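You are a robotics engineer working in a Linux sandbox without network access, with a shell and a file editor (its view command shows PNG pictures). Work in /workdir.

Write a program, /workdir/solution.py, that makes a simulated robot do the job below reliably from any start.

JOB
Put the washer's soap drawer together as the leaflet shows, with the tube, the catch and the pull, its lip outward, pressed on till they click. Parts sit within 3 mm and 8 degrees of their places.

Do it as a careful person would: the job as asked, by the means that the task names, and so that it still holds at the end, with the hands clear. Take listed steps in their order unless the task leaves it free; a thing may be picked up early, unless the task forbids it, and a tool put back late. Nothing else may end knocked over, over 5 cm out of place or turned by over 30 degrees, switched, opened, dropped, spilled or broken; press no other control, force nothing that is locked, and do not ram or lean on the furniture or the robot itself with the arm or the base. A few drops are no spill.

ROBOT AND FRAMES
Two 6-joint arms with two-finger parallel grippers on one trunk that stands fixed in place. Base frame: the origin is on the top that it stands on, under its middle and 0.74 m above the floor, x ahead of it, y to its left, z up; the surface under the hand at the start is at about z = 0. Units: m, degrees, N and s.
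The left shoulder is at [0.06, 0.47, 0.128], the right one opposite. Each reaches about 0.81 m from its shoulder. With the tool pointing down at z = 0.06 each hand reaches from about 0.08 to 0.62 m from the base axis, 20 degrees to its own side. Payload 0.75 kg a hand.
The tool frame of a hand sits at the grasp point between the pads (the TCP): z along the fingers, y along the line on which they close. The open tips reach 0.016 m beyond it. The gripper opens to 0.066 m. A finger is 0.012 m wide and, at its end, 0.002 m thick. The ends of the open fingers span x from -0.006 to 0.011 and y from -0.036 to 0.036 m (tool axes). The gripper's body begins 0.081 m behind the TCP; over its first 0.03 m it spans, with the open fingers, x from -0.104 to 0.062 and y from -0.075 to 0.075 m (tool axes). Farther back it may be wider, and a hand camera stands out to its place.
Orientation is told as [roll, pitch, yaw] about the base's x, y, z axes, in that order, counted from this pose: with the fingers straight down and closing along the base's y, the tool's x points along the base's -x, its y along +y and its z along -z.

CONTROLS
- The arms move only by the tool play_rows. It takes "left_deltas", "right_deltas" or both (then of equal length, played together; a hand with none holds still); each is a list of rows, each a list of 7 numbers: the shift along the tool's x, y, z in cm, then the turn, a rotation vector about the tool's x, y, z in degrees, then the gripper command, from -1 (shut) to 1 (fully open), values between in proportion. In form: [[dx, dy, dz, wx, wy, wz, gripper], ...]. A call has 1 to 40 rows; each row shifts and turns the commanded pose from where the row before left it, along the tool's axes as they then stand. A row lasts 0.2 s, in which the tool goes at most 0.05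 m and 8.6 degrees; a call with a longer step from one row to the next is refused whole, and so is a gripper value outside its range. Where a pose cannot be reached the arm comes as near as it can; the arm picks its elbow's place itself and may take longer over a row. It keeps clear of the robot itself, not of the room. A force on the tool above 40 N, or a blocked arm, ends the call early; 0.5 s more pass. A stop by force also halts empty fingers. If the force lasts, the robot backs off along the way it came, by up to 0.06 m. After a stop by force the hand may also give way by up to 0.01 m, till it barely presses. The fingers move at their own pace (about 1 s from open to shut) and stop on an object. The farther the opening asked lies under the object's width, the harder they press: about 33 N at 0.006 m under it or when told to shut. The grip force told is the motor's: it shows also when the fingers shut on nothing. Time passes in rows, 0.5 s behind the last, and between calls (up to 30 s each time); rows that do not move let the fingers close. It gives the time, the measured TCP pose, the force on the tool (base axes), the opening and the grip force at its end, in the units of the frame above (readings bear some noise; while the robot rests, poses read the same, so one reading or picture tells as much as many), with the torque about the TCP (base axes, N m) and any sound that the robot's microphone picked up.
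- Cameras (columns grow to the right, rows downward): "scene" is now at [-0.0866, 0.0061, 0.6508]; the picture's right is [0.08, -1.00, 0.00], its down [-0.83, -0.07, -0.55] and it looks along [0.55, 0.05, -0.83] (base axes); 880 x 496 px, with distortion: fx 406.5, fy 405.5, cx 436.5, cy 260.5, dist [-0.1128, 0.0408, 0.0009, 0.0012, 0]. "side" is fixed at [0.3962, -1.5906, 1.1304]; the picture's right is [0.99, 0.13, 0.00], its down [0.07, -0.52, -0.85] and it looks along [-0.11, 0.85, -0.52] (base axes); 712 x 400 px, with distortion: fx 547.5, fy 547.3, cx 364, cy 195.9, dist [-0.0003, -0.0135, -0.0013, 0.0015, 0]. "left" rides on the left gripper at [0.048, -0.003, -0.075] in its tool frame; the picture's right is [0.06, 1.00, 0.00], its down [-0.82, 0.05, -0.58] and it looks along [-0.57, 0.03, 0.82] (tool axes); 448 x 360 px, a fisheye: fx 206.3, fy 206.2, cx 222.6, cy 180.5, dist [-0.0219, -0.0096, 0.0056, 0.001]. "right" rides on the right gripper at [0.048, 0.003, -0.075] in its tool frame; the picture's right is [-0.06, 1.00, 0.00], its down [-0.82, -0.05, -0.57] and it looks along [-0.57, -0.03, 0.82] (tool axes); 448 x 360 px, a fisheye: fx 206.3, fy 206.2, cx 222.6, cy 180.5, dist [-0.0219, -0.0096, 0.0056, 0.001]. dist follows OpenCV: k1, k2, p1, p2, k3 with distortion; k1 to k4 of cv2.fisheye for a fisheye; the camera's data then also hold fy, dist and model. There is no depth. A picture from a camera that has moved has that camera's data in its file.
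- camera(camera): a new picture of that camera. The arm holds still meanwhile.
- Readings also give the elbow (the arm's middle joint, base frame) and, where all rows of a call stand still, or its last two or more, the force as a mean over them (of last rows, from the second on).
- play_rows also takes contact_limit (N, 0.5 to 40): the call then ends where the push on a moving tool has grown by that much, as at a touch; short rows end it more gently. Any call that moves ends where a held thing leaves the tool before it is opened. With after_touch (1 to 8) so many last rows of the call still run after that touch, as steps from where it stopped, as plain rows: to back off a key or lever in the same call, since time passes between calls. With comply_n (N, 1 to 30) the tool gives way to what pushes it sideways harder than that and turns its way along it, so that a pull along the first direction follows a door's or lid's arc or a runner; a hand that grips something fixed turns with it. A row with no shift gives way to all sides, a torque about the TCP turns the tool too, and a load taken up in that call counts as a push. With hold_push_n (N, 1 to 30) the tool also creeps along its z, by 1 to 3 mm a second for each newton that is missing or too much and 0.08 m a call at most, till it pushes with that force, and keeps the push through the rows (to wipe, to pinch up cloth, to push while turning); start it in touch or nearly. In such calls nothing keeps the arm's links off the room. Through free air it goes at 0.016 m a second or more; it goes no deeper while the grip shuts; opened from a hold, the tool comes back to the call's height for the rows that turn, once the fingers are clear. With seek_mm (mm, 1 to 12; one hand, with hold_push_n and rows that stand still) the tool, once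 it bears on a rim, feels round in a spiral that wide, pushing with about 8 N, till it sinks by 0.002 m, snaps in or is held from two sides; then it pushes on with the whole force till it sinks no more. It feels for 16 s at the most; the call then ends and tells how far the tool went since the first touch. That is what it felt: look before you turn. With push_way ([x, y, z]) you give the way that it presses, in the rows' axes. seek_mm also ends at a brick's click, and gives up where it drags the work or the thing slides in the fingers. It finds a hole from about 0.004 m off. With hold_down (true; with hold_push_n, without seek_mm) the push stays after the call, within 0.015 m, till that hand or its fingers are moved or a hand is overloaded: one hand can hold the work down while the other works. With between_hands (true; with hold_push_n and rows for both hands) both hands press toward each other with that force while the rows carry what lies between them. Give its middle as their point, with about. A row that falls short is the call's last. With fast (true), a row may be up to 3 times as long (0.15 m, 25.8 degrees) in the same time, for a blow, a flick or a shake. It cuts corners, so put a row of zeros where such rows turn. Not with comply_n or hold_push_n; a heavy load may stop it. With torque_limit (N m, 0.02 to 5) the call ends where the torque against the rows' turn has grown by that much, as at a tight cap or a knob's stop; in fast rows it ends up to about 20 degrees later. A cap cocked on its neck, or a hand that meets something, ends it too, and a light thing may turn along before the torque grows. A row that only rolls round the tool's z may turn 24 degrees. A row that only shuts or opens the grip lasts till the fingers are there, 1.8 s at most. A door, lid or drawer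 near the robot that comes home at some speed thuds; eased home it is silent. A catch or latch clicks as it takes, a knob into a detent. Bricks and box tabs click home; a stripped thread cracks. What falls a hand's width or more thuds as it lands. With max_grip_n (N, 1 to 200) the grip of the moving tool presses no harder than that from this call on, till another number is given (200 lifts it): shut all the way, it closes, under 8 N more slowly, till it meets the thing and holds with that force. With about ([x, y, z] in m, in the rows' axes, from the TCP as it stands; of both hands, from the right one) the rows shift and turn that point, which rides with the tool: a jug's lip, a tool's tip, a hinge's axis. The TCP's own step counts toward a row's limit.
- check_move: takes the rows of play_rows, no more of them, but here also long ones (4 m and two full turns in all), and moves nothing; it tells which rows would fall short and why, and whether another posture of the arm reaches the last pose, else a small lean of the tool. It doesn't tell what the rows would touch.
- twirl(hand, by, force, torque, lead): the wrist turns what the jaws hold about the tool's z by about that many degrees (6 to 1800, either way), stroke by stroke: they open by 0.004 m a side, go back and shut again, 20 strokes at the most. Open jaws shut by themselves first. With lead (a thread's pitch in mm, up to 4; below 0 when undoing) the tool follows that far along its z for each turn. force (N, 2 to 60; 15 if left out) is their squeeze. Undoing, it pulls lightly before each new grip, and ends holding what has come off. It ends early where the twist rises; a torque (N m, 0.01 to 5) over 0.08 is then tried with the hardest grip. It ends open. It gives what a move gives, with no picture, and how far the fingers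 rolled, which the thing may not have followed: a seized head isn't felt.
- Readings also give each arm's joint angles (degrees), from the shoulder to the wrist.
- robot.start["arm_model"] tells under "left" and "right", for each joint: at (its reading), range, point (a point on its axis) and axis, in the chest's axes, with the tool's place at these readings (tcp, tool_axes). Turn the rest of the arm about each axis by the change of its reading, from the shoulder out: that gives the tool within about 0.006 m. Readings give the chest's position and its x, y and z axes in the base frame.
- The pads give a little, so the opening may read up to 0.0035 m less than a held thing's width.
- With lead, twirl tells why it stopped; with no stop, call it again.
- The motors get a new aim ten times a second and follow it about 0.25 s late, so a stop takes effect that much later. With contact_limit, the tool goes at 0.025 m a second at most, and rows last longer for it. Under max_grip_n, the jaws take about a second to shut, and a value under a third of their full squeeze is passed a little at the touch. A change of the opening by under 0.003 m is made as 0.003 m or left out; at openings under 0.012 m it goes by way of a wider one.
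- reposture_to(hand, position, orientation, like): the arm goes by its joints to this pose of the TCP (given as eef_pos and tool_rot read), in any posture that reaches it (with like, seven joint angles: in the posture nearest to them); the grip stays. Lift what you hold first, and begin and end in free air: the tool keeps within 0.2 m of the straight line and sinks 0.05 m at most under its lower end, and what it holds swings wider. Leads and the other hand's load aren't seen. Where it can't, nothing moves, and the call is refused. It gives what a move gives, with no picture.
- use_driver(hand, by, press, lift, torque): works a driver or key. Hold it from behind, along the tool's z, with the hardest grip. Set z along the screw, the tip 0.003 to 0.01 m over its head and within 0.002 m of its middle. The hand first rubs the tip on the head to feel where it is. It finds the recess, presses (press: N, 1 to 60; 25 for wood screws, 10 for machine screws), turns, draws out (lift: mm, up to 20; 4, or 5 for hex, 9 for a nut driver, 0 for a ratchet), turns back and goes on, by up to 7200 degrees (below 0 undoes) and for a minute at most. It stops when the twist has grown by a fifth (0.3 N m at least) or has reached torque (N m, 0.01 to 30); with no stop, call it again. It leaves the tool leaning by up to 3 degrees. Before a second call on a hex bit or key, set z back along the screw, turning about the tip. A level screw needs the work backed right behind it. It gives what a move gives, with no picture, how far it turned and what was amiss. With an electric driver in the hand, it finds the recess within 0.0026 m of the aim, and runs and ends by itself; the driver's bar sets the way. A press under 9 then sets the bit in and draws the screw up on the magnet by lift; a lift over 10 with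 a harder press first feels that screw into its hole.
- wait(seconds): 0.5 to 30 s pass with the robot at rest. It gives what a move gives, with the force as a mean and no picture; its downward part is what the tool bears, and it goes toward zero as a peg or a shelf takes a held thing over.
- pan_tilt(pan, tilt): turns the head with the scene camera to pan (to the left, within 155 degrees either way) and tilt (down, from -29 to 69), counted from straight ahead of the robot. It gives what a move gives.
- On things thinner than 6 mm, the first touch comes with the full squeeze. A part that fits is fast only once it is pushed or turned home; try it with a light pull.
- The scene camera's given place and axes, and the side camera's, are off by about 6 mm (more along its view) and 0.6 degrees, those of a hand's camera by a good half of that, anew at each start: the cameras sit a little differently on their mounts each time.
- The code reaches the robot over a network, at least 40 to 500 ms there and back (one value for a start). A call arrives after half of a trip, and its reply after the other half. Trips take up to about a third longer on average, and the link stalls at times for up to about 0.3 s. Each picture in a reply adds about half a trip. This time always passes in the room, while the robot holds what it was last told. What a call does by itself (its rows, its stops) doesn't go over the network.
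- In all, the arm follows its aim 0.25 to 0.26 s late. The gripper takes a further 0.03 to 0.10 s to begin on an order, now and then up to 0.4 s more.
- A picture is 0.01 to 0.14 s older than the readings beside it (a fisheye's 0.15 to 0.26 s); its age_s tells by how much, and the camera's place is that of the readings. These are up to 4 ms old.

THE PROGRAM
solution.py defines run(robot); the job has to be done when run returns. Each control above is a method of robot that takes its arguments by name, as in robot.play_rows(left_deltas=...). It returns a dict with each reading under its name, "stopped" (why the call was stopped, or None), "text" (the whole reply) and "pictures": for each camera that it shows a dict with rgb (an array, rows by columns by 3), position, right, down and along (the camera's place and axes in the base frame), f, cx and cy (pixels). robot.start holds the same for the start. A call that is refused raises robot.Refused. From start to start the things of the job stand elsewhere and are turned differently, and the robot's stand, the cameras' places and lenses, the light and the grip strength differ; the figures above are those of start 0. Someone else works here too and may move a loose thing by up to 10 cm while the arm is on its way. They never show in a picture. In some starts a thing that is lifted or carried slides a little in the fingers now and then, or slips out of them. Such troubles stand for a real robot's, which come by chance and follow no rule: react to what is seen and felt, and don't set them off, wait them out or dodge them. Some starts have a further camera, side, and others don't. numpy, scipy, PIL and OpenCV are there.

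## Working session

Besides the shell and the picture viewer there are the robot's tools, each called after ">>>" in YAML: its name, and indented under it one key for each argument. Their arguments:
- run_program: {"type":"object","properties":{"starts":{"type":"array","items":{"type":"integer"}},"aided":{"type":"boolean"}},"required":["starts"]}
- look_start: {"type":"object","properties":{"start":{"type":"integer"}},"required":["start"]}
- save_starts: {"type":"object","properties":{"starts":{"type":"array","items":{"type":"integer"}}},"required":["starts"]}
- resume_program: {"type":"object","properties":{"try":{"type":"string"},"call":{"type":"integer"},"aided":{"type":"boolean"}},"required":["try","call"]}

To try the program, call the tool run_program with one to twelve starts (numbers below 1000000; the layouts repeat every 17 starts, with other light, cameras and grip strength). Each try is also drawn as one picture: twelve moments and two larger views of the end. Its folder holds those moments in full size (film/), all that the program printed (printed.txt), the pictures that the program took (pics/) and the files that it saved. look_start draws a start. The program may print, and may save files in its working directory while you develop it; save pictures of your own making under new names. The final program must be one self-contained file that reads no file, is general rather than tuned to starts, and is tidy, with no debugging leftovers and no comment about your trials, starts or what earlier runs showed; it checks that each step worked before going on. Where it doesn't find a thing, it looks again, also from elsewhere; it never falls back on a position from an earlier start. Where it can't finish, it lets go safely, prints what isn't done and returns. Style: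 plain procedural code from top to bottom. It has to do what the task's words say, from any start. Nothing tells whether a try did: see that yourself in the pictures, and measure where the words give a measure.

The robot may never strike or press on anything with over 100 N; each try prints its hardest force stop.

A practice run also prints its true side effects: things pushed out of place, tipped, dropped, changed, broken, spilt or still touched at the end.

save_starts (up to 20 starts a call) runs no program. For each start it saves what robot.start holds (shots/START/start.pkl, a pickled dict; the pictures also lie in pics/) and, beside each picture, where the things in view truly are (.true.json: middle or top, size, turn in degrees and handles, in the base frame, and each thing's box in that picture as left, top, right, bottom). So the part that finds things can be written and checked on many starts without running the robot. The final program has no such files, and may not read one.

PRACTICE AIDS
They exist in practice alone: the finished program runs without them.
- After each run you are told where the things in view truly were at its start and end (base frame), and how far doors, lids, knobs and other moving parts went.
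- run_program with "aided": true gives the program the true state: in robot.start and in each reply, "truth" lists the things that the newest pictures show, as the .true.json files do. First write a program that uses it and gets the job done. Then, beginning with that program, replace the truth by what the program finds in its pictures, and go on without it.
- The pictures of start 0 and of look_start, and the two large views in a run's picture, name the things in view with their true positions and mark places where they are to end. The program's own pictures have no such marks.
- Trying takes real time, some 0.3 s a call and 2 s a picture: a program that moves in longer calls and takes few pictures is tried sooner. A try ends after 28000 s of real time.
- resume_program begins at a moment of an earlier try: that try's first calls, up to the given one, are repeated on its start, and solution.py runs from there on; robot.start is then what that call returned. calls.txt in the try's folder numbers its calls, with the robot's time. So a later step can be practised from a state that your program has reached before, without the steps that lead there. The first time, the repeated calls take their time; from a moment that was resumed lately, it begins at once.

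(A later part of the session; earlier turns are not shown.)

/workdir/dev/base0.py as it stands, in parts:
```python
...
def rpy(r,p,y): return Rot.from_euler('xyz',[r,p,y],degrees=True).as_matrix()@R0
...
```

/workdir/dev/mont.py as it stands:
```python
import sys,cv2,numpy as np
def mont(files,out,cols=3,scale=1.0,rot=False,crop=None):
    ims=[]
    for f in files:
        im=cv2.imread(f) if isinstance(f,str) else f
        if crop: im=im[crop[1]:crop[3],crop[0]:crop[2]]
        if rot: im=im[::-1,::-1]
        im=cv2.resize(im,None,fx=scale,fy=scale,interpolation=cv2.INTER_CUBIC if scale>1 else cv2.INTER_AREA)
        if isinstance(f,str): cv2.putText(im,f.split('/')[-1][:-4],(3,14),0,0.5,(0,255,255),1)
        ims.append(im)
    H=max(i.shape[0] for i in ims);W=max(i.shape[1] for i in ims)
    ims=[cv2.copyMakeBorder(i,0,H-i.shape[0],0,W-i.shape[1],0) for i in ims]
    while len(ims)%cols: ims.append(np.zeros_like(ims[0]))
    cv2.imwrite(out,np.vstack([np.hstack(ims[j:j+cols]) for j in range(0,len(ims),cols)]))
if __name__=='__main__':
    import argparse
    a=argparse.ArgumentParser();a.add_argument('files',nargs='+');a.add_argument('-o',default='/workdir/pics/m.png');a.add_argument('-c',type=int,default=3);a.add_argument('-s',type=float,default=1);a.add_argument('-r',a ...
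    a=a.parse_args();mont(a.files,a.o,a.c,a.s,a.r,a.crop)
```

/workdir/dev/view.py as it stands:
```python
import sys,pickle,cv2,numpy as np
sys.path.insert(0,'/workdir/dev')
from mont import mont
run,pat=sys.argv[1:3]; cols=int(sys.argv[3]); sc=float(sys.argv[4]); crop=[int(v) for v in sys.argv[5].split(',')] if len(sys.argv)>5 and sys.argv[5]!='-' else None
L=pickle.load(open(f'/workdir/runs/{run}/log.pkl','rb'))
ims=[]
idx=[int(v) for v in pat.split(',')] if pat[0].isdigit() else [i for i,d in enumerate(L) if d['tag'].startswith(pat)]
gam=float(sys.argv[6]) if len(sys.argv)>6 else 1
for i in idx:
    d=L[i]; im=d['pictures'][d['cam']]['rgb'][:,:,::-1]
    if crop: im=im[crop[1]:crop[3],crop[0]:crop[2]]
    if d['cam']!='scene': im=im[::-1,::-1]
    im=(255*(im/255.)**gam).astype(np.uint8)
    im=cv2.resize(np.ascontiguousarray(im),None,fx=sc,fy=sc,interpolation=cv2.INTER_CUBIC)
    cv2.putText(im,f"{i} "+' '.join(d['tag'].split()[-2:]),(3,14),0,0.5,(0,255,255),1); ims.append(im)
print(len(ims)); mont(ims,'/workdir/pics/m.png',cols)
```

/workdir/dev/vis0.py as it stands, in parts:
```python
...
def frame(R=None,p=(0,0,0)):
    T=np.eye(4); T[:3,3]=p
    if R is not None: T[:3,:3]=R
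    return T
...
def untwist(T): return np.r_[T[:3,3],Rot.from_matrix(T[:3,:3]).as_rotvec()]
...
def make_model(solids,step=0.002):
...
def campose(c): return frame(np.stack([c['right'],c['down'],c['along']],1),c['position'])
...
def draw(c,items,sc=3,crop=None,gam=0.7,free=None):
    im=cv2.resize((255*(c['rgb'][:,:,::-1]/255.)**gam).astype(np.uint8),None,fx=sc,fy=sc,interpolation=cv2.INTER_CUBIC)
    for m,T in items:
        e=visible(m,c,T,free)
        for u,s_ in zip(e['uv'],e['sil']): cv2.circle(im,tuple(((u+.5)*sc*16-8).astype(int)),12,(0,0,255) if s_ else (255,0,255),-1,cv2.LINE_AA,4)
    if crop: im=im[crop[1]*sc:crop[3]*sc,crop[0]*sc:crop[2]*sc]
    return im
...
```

View /workdir/start0/pics/000_scene.png

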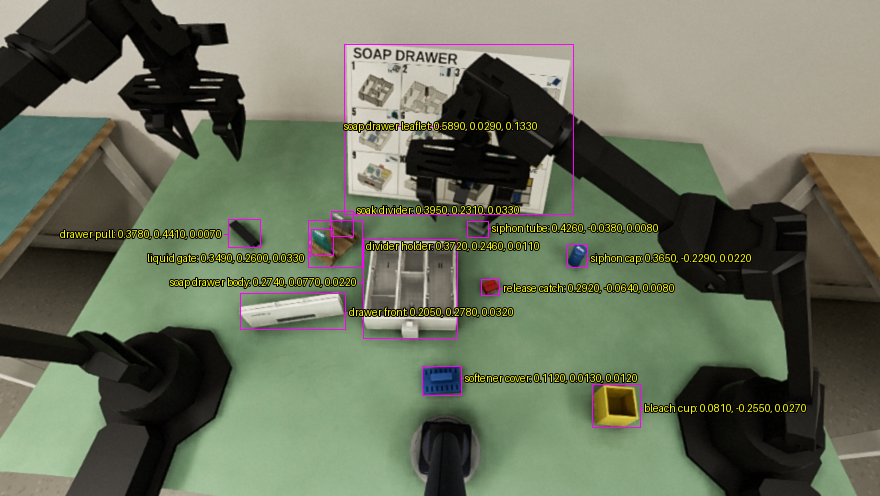

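```bash
cd /workdir; ls -la pics | head -60; ls runs/003_start0 runs/003_start0/pics | head -50; cat shots/0/pics/*scene*.true.json | head -80
```

```text
total 14448
drwxr-xr-x 2 agent agent    4096 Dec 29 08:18 .
drwxr-xr-x 7 agent agent    4096 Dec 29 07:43 ..
-rw-r--r-- 1 agent agent 1411591 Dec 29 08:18 a.png
-rw-r--r-- 1 agent agent 2759437 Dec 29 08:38 m.png
-rw-r--r-- 1 agent agent 3676930 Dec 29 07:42 m0.png
-rw-r--r-- 1 agent agent 3760043 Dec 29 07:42 m1.png
-rw-r--r-- 1 agent agent 3173509 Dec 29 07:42 m2.png
runs/003_start0:
calls.txt
film
film.png
log.pkl
pics
printed.txt
solution.py

runs/003_start0/pics:
000_left.json
000_left.png
000_right.json
000_right.png
000_scene.json
000_scene.png
000_side.json
000_side.png
003_right.json
003_right.png
005_right.json
005_right.png
007_right.json
007_right.png
010_right.json
010_right.png
012_right.json
012_right.png
014_right.json
014_right.png
016_right.json
016_right.png
019_right.json
019_right.png
021_right.json
021_right.png
023_right.json
023_right.png
025_right.json
025_right.png
028_right.json
028_right.png
056_scene.json
056_scene.png
{"time_s": 0.0, "things": [{"name": "soap drawer body", "centre": [0.274, 0.077, 0.022], "size": [0.156, 0.183, 0.044], "yaw": 94.0, "tilt": 0, "foot_top_z": [0.0, 0.044], "box": [363, 239, 457, 338]}, {"name": "siphon cap", "centre": [0.365, -0.229, 0.022], "size": [0.025, 0.025, 0.044], "yaw": 48.0, "tilt": 0, "foot_top_z": [0.0, 0.044], "box": [567, 244, 587, 267]}, {"name": "softener cover", "centre": [0.112, 0.013, 0.012], "size": [0.043, 0.061, 0.024], "yaw": 8.0, "tilt": 0, "foot_top_z": [0.0, 0.024], "box": [422, 366, 461, 395]}, {"name": "liquid gate", "centre": [0.349, 0.26, 0.033], "size": [0.047, 0.012, 0.056], "yaw": -122.0, "tilt": 2, "foot_top_z": [0.005, 0.061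], "box": [311, 229, 333, 255]}, {"name": "soak divider", "centre": [0.395, 0.231, 0.033], "size": [0.047, 0.012, 0.056], "yaw": -122.0, "tilt": 2, "foot_top_z": [0.005, 0.061], "box": [331, 211, 353, 236]}, {"name": "bleach cup", "centre": [0.081, -0.255, 0.027], "size": [0.047, 0.047, 0.054], "yaw": 88.0, "tilt": 0, "foot_top_z": [0.0, 0.054], "box": [592, 384, 640, 427]}, {"name": "drawer front", "centre": [0.205, 0.278, 0.032], "size": [0.168, 0.014, 0.063], "yaw": -76.0, "tilt": 0, "foot_top_z": [0.0, 0.063], "box": [240, 293, 345, 329]}, {"name": "siphon tube", "centre": [0.426, -0.038, 0.008], "size": [0.015, 0.015, 0.04], "yaw": 58.0, "tilt": 90, "foot_top_z": [0.0, 0.015], "box": [467, 221, 488, 237]}, {"name": "release catch", "centre": [0.292, -0.064, 0.008], "size": [0.026, 0.015, 0.02], "yaw": -63.0, "tilt": 90, "foot_top_z": [0.0, 0.015], "box": [481, 279, 499, 295]}, {"name": "drawer pull", "centre": [0.378, 0.441, 0.007], "size": [0.084, 0.02, 0.014], "yaw": -127.0, "tilt": 0, "foot_top_z": [0.0, 0.014], "box": [228, 219, 260, 247]}, {"name": "divider holder", "centre": [0.372, 0.246, 0.011], "size": [0.064, 0.09, 0.022], "yaw": -122.0, "tilt": 0, "foot_top_z": [0.0, 0.022], "box": [308, 220, 362, 267]}, {"name": "soap drawer leaflet", "centre": [0.589, 0.029, 0.133], "size": [0.42, 0.193, 0.265], "yaw": -94.0, "tilt": 0, "foot_top_z": [0.0, 0.265], "box": [344, 44, 573, 214]}]}
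```

```bash
cd /workdir; cat dev/e3.py; echo ------; cat dev/e5.py; echo -----; cat dev/t.py
```

```text
def run(robot):
    init(robot); out=[]; t0=time.time()
    cmd={h:pose(h) for h in SH}
    def mv(h,q,tag,per=3.0,**k):
        p0,Ra=cmd[h]; qa=ik(h,p0,Ra); n=int(max(1,np.ceil(np.abs(q-qa).max()/per))); rows=[]
        for i in range(1,n+1):
            p1,Rb=fk(h,qa+(q-qa)*i/n); rows+=rows_to(p0,Ra,p1,Rb,s.grip[h],0.045,8); p0,Ra=p1,Rb
        cmd[h]=(p0,Ra); r=play(h,rows,**k)
        out.append(dict(h=h,tag=tag,cmd=q.copy(),q=ik(h,*pose(h)),F=r[h+'_ft_force'],Tq=r[h+'_torque'],ja=r[h+'_joint angles'],clock=r['clock'],stop=r['stopped']))
    for h,m in (('left',1),('right',-1)): mv(h,ik(h,np.array([0.25,0.38*m,0.2]),rpy(0,0,0)),'park')
    for h,m in (('left',1),('right',-1)):
        for g in (1,0.5,0,-0.5,-0.8,-1):
            play(h,[[0,0,0,0,0,0,g]]); s.last=robot.wait(seconds=0.5); snap(h,f'fing {g}')
        play(h,[[0,0,0,0,0,0,1]])
    for h,m in (('right',-1),('left',1)):
        for P in ([0.27,0.0,0.12],[0.25,0.25*m,0.12]):
            q0=ik(h,np.array(P),rpy(0,0,-m*50)); mv(h,q0,'to')
            for a in (2,-2,2,1.5,1,0.5,0,-0.25,-0.5,-0.75,-1,-1.25,-1.5,0,1.5,0): mv(h,q0+a*np.array([1,-1,1,2,2,2]),f'all {a}')
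            for i in range(2): mv(h,q0,'hold')
            s.last=robot.wait(seconds=5); mv(h,q0,'hold5')
            for z in (0.16,0.12,0.11,0.10,0.09,0.10,0.12): mv(h,ik(h,np.array([*P[:2],z]),rpy(0,0,-m*50)),f'z {z}')
        mv(h,ik(h,np.array([0.25,0.38*m,0.2]),rpy(0,0,0)),'park')
    pickle.dump(out,open('id.pkl','wb')); dump(); print(time.time()-t0)
------
def run(robot):
    init(robot)
    goj('left',np.array([0.25,0.38,0.2]),rpy(0,0,0)); goj('right',np.array([0.25,-0.38,0.2]),rpy(0,0,0))
    for h in ('left','right'):
        for g in (1,0.3,-0.3,-0.75):
            play(h,[[0,0,0,0,0,0,g]]); s.last=robot.wait(seconds=0.5); snap(h,f'fing {g}')
        play(h,[[0,0,0,0,0,0,1]])
    if robot.start['right_eef_pos'][1]<-0.131 and robot.start['right_eef_pos'][1]>-0.133:
        goj('left',np.array([0.25,0.045,0.17]),rpy(0,-50,-90))
        for y in (90,135,180,45,0,-45,-90):
            goj('right',np.array([0.25,-0.10,0.13]),rpy(0,0,y)); s.last=robot.wait(seconds=0.5); snap('left',f'other {y}')
        snap('side','side'); snap('scene','scene')
    dump()
-----
exec(open('dev/base0.py').read()); exec(open('dev/kin0.py').read())
np.set_printoptions(precision=2,suppress=True,linewidth=220,floatmode='fixed',sign=' ')
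O=pickle.load(open('runs/006_start8/id.pkl','rb')); h='right'
def dq(a,b,j):
    ax,pt=chain(h,a['q']); J=np.radians(np.cross(ax[j],a['p']-pt[j])); d=b['p']-a['p']
    return d@J/np.linalg.norm(J)*1000
for j in range(5):
    for sg in (1,-1):
        I=[i for i,o in enumerate(O) if o['tag']==f'j{j} {sg}']
        print(j,sg,'mm',np.array([dq(O[i-1],O[i],j) for i in I]).round(1).tolist(),'lag',np.array([(O[i]['cmd']-O[i]['q'])[j] for i in I])[[0,3,6,9,11]],'|d|',np.mean([np.linalg.norm(O[i]['p']-O[i-1]['p']) for i in I]).round(5))
for j in (0,3,4):
    I=[i for i,o in enumerate(O) if o['tag'].startswith(f'p{j}')]
    print('pulse',j,np.array([dq(O[i-1],O[i],j) for i in I]).round(1).tolist())
k=[i for i,o in enumerate(O) if o['tag']=='over'][0]
for o in O[k:]: print(o['tag'].ljust(8),(o['p']*1000).round(1).tolist(),(fk(h,o['cmd'])[0]*1000).round(1).tolist(),o['F'],'tau',torques(h,o['q'],o['F'],o['Tq'])[:5],round(o['clock'],1),o['stop'], torpy(fk(h,o['q'])[1]).round(1).tolist())
print([l for l in O[-7]['text'].split('\n') if not l.startswith(('left_','right_','chest','head'))])
```

```bash
cd /workdir; python dev/mont.py runs/003_start0/pics/0{03,05,07,10,12,14}_right.png -c 3 -s 1.3 -r; ls runs/002_start1/pics | head -30; cat dev/e1.py | head -60
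```

```text
000_left.json
000_left.png
000_right.json
000_right.png
000_scene.json
000_scene.png
000_side.json
000_side.png
def run(robot):
    init(robot)
    print(os.getcwd(), os.listdir('.'), sys.version, os.cpu_count())
    print(robot.start.get('truth'))
    h='right'
    go('left',[0.25,0.40,0.25],rpy(0,0,0))
    print(s.last['text']); print(list(s.last))
    # leaflet
    for z,x in [(0.27,0.49),(0.19,0.45),(0.11,0.41)]:
        for y in [0.17,0.07,-0.03,-0.13]:
            go(h,[x,y,z],rpy(0,-20,0))
            r=snap(h,'leaf')
    print(r['text']); print(list(r))
    go(h,[0.3,-0.3,0.25],rpy(0,0,0))
    for i in range(3):
        play(h,[[0,0,0,0,0,0,1]]); print(pose(h)[0],s.last[h+'_tool_rot'],s.last['clock'])
    for i in range(10):
        play(h,[[0.1,0,0,0,0,0,1]]); print(pose(h)[0],s.last[h+'_tool_rot'],s.last[h+'_ft_force'])
    for i in range(10):
        play(h,[[-0.1,0,0,0,0,0,1]]); print(pose(h)[0],s.last[h+'_tool_rot'],s.last[h+'_ft_force'])
    snap('scene')
    dump()
```

View /workdir/pics/m.png

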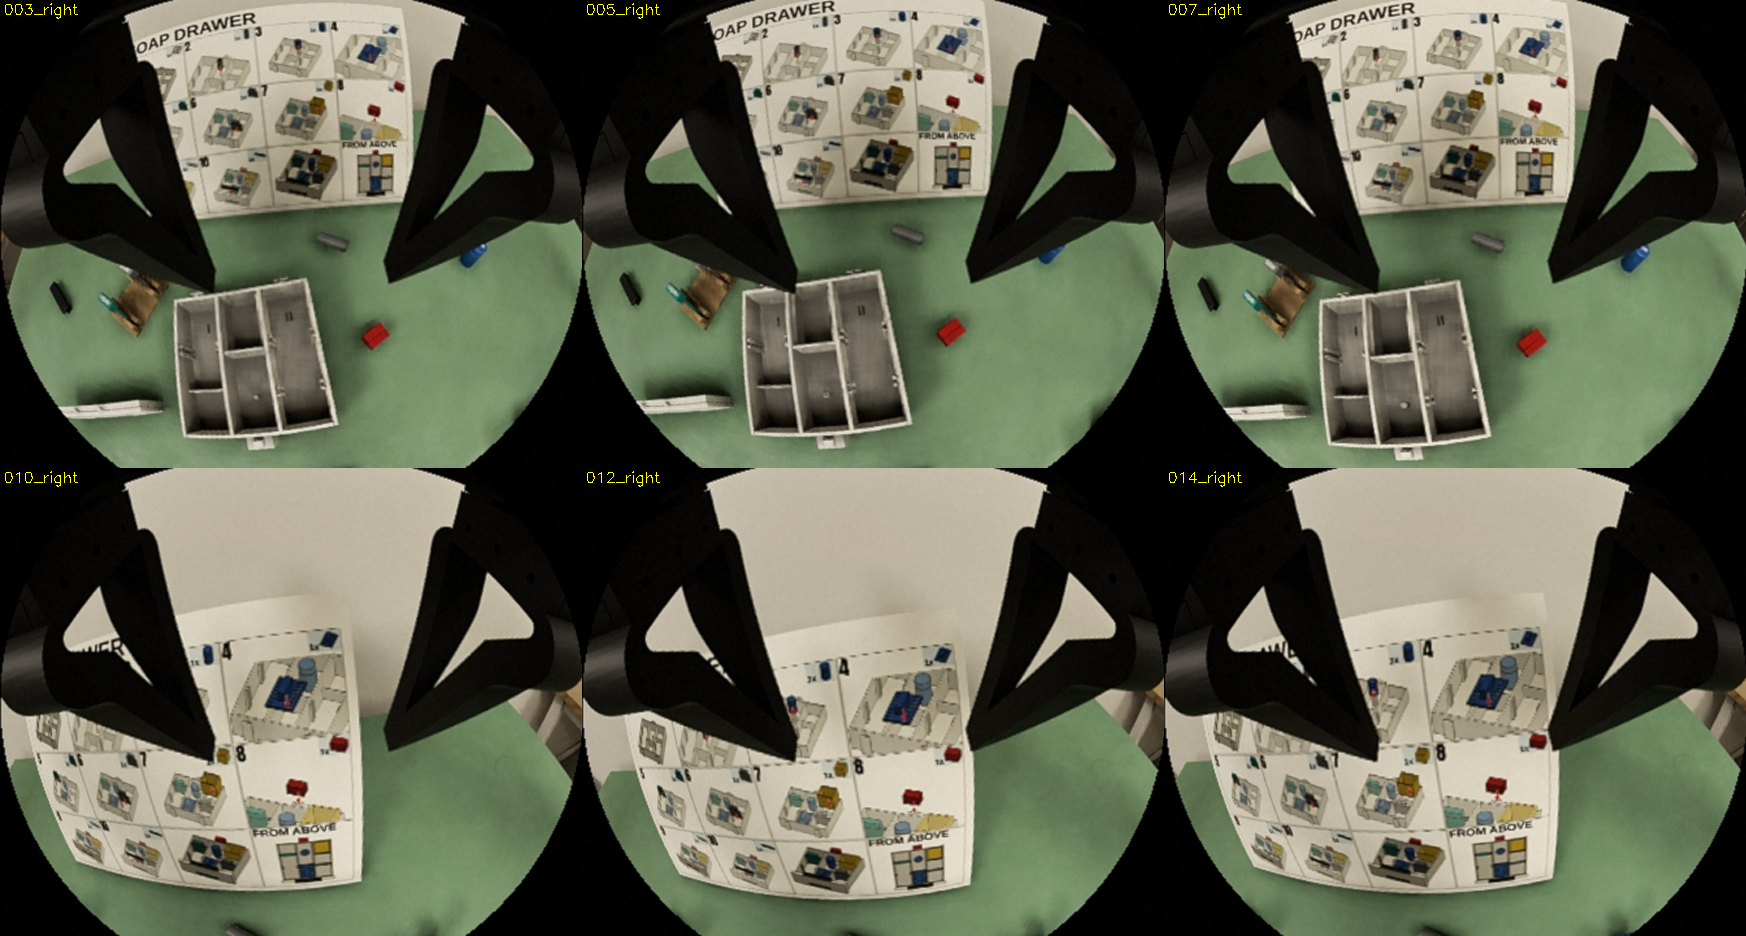

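```bash
cd /workdir; cat > dev/lay.py <<'E'
import json,glob,numpy as np,cv2
SH={'L':np.array([0.06,0.47]),'R':np.array([0.06,-0.47])}
S={'siphon tube':(0,38),'siphon cap':(0,38),'softener cover':(0,-45),'liquid gate':(-50,35),'soak divider':(50,-20),'bleach cup':(50,52),'release catch':(0,88),'drawer front':(0,-88),'drawer pull':(0,-90)}
ims=[]
for k in range(17):
    T={}
    for f in glob.glob(f'shots/{k}/pics/*.true.json'):
        for t in json.load(open(f))['things']: T[t['name']]=t
    b=T['soap drawer body']; a=np.radians(b['yaw']); R=np.array([[np.cos(a),-np.sin(a)],[np.sin(a),np.cos(a)]]); o=np.array(b['centre'][:2])-R@[0,0.005]
    s=f"{k:2d} ({o[0]:.2f},{o[1]:+.2f},{b['yaw']:4.0f}) "
    for n,p in S.items():
        if n not in T: s+=' ??'; continue
        q=o+R@p/1000; c=np.array(T[n]['centre'][:2])
        best=min((max(np.linalg.norm(q-SH[h]),np.linalg.norm(c-SH[h])),h) for h in SH)
        s+=f" {n.split()[1][:4]}:{best[1]}{best[0]*100:.0f}"+('*' if best[0]>0.555 else ' ')
    print(s)
    im=np.full((300,480,3),255,np.uint8); px=lambda p:np.int32(np.stack([240-p[...,1]*400,260-p[...,0]*400],-1))
    for h in SH: cv2.circle(im,px(SH[h]),int(0.555*400),(200,200,200)); cv2.circle(im,px(SH[h]),40,(0,0,0))
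    cv2.circle(im,px(np.zeros(2)),18,(0,0,0))
    for n,t in T.items():
        a=np.radians(t['yaw']); R2=np.array([[np.cos(a),-np.sin(a)],[np.sin(a),np.cos(a)]]); sz=t['size'][:2] if t['tilt']<45 else [0.03,0.03]
        P=np.array(t['centre'][:2])+(np.array([[1,1],[1,-1],[-1,-1],[-1,1]])*sz/2)@R2.T
        cv2.polylines(im,[px(P)],True,(255,0,0)); cv2.putText(im,n.split()[-1][:3],px(np.array(t['centre'][:2])),0,0.35,(0,0,200))
    cv2.line(im,px(o),px(o+R@[0,-0.1]),(0,150,0),2); cv2.putText(im,str(k),(5,15),0,0.6,(0,0,0)); ims.append(im)
import sys; sys.path.insert(0,'dev'); from mont import mont
mont(ims,'pics/m.png',4)
E
python dev/lay.py
```

```text
 0 (0.28,+0.08,  94)  tube:R57* cap:R57* cove:L47  gate:L48  divi:L41  cup:R62* catc:R56* fron:L49  pull:L49 
 1 (0.19,-0.01,-162)  tube:L53  cap:R54  cove:R52  gate:L53  divi:L48  cup:R59* catc:R43  fron:L41  pull:L40 
 2 (0.34,+0.06, -67)  tube:L60* cap:R63* cove:L49  gate:L45  divi:L54  cup:L61* catc:L66* fron:L48  pull:L48 
 3 (0.32,-0.04,  91)  tube:R49  cap:R49  cove:R53  gate:L61* divi:L54  cup:R52  catc:R46  fron:L62* pull:R56*
 4 (0.18,-0.07, -61)  tube:R45  cap:L55  cove:R39  gate:L50  divi:L61* cup:R53  catc:R49  fron:L58* pull:L59*
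 5 (0.16,-0.04,  93)  tube:R43  cap:R43  cove:R46  gate:R56* divi:L51  cup:R48  catc:R43  fron:L54  pull:L54 
 6 (0.28,+0.02,  -8)  tube:R58* cap:R58* cove:R50  gate:L44  divi:L54  cup:R60* catc:R62* fron:L57* pull:L58*
 7 (0.30,+0.06,  63)  tube:R59* cap:L58* cove:R58* gate:L48  divi:L47  cup:R64* catc:R59* fron:L55  pull:L56*
 8 (0.26,-0.01,  67)  tube:R51  cap:R51  cove:R51  gate:L53  divi:L50  cup:R56* catc:R51  fron:L59* pull:L59*
 9 (0.37,-0.06, 101)  tube:R49  cap:R49  cove:R55  gate:L65* divi:L57* cup:R52  catc:R45  fron:R59* pull:L65*
10 (0.29,-0.04, -16)  tube:R53  cap:R53  cove:R44  gate:L50  divi:L60* cup:R55  catc:R57* fron:L62* pull:L63*
11 (0.22,+0.01, -40)  tube:R54  cap:R54  cove:R47  gate:L43  divi:L54  cup:R57* catc:R59* fron:L54  pull:L54 
12 (0.30,+0.07, -95)  tube:R60* cap:R60* cove:R57* gate:L45  divi:L50  cup:L54  catc:R62* fron:L42  pull:L42 
13 (0.26,+0.00, -91)  tube:R53  cap:R53  cove:R50  gate:L48  divi:L55  cup:R49  catc:R55  fron:L48  pull:L48 
14 (0.29,+0.04,  81)  tube:R55  cap:R55  cove:R57* gate:L51  divi:L47  cup:R60* catc:R54  fron:L55  pull:L55 
15 (0.26,-0.01,  86)  tube:R50  cap:R50  cove:R52  gate:L55  divi:L49  cup:R54  catc:R48  fron:R56* pull:L57*
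16 (0.27,-0.08,-104)  tube:R45  cap:R45  cove:R43  gate:L57* divi:L62* cup:R41  catc:R47  fron:L54  pull:L54 
```

View /workdir/pics/m.png

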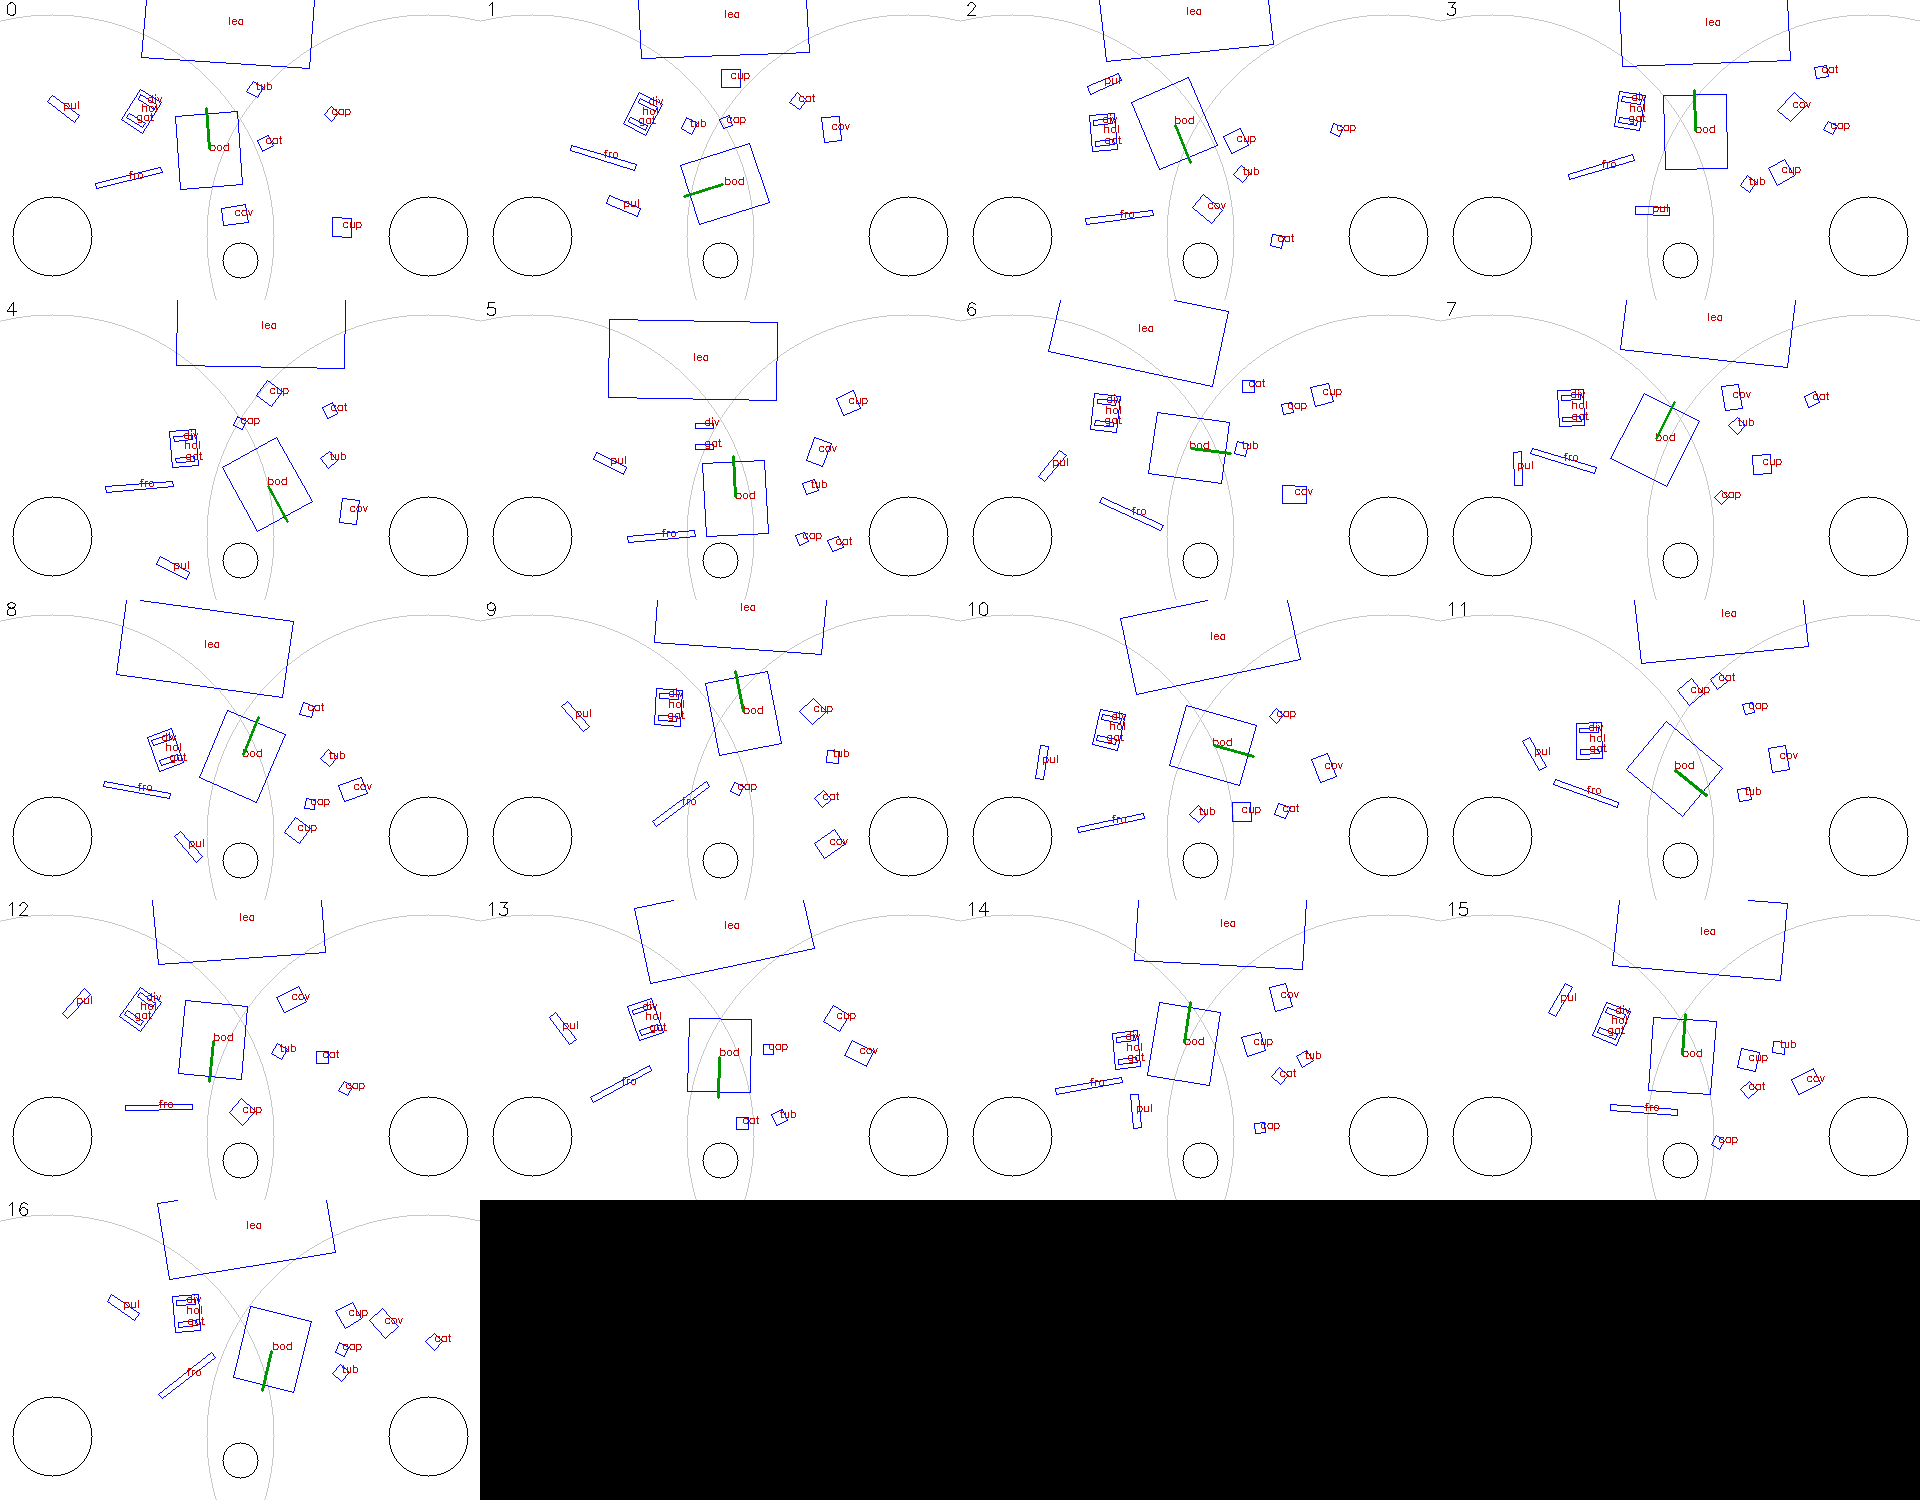

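```bash
cd /workdir; python dev/view.py 005_start8 fing 4 1.1 - 0.45; python - <<'E'
import pickle
for r in ['005_start8','007_start3']:
    L=pickle.load(open(f'runs/{r}/log.pkl','rb'))
    for d in L: print(d['tag'],d['cam'],d['last'][d['cam']+'_gripper_width'] if d['cam'] in('left','right') else '',end=' | ')
    print()
E
```

```text
12
fing 1 left 0.0661 | fing 0.5 left 0.05 | fing 0 left 0.0329 | fing -0.5 left 0.0161 | fing -0.8 left 0.0059 | fing -1 left 0.0 | fing 1 right 0.0661 | fing 0.5 right 0.05 | fing 0 right 0.0329 | fing -0.5 right 0.0161 | fing -0.8 right 0.0059 | fing -1 right 0.0 | 
fing 1 left 0.0659 | fing 0.3 left 0.043 | fing -0.3 left 0.023 | fing -0.75 left 0.008 | fing 1 right 0.0659 | fing 0.3 right 0.043 | fing -0.3 right 0.023 | fing -0.75 right 0.008 | 
```

View /workdir/pics/m.png

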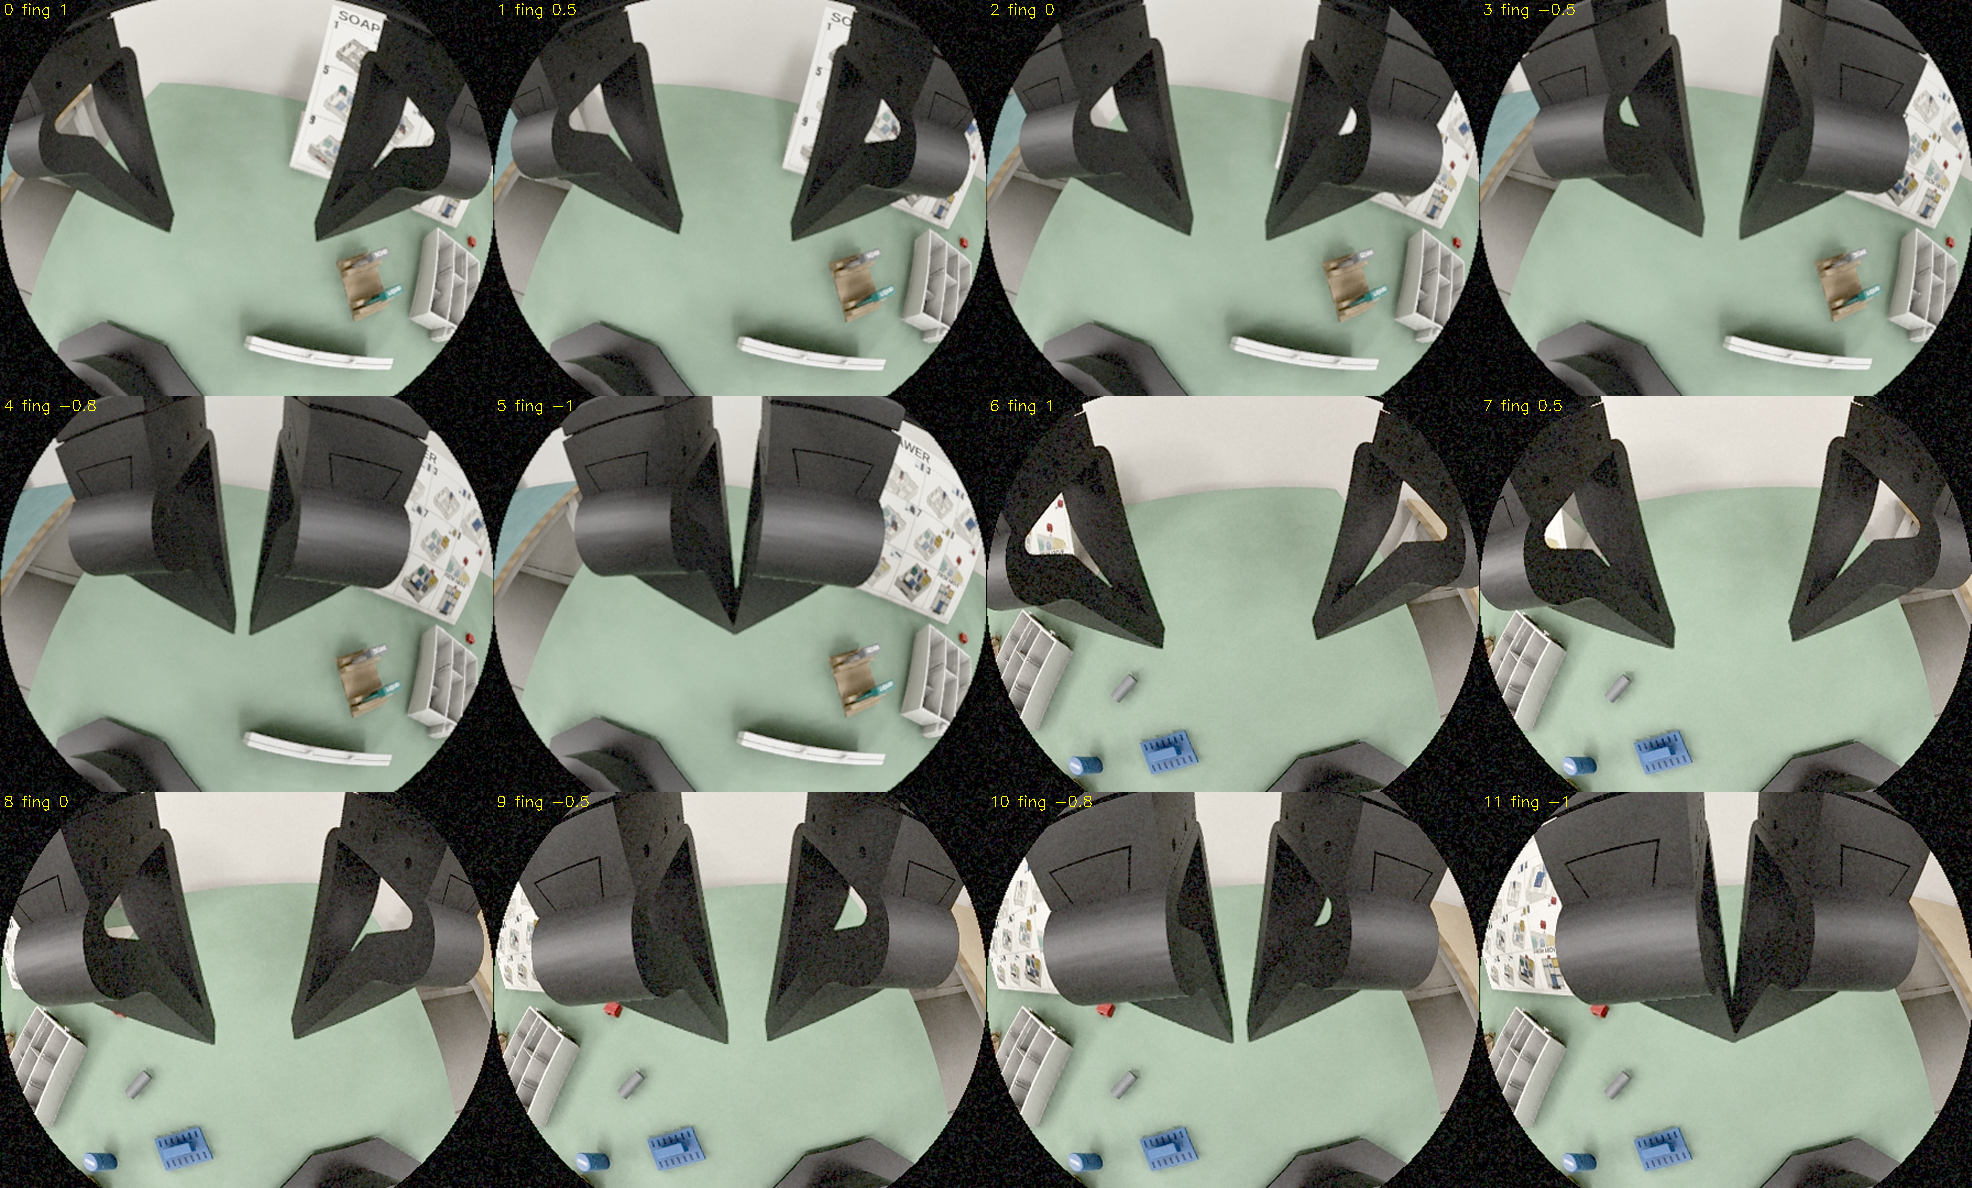

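```bash
cd /workdir; cat > dev/fing.py <<'E'
for f in ('base0','kin0','vis0'): exec(open(f'/workdir/dev/{f}.py').read())
import glob,sys; sys.path.insert(0,'dev'); from mont import mont
V=[]
for r in ['005_start8','005_start6','007_start1','007_start3','007_start10','007_start12']:
    for d in pickle.load(open(f'runs/{r}/log.pkl','rb')):
        if d['tag'].startswith('fing'):
            h=d['cam']; l=d['last']; c=d['pictures'][h]
            V.append(dict(g=(int(r.split('start')[1]),h),c=c,w=l[h+'_gripper_width']*1000,N=inv(frame(rpy(*l[h+'_tool_rot']),l[h+'_eef_pos']))@campose(c)))
for k in range(17):
    l=pickle.load(open(f'shots/{k}/start.pkl','rb'))
    for h in SH:
        c=l['pictures'][h]; V.append(dict(g=(k,h),c=c,w=l[h+'_gripper_width']*1000,N=inv(frame(rpy(*l[h+'_tool_rot']),l[h+'_eef_pos']))@campose(c)))
for h in SH:
    A=np.array([untwist(v['N']) for v in V if v['g'][1]==h]); print(h,A.mean(0)*1000,A.std(0)*1000)
def fsol(p,w):
    S=[]
    for s_ in (-1,1):
        S.append(np.array([[x,s_*(w/2+y),z] for x,y,z in [(-p['a0'],p['e0'],16),(p['a1'],p['e0'],16),(-p['a0'],p['e0']+p['t'],16),(p['a1'],p['e0']+p['t'],16),
            (-p['b0'],p['e1'],-40),(p['b1'],p['e1'],-40),(-p['b0'],p['e2'],-40),(p['b2'],p['e2'],-40)]])/1000)
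    return S
P=dict(a0=5,a1=5,e0=0,t=2,b0=15,b1=18,b2=18,e1=1,e2=15)
if __name__=='__main__':
    ims=[]
    for v in [V[i] for i in (0,2,4,6,8,10)]:
        ims.append(draw(v['c'],[(make_model(fsol(P,v['w'])),inv(v['N']))],sc=3,crop=(110,110,340,320),gam=0.45))
    mont(ims,'pics/m.png',3)
E
python dev/fing.py
```

```text
left [  47.827   -2.827  -74.779 -489.713 -461.673 1458.918] [0.67  0.771 0.491 1.039 0.762 0.857]
right [  47.882    2.864  -73.963 -468.777 -498.041 1573.72 ] [0.242 0.291 0.197 1.067 0.702 0.856]
```

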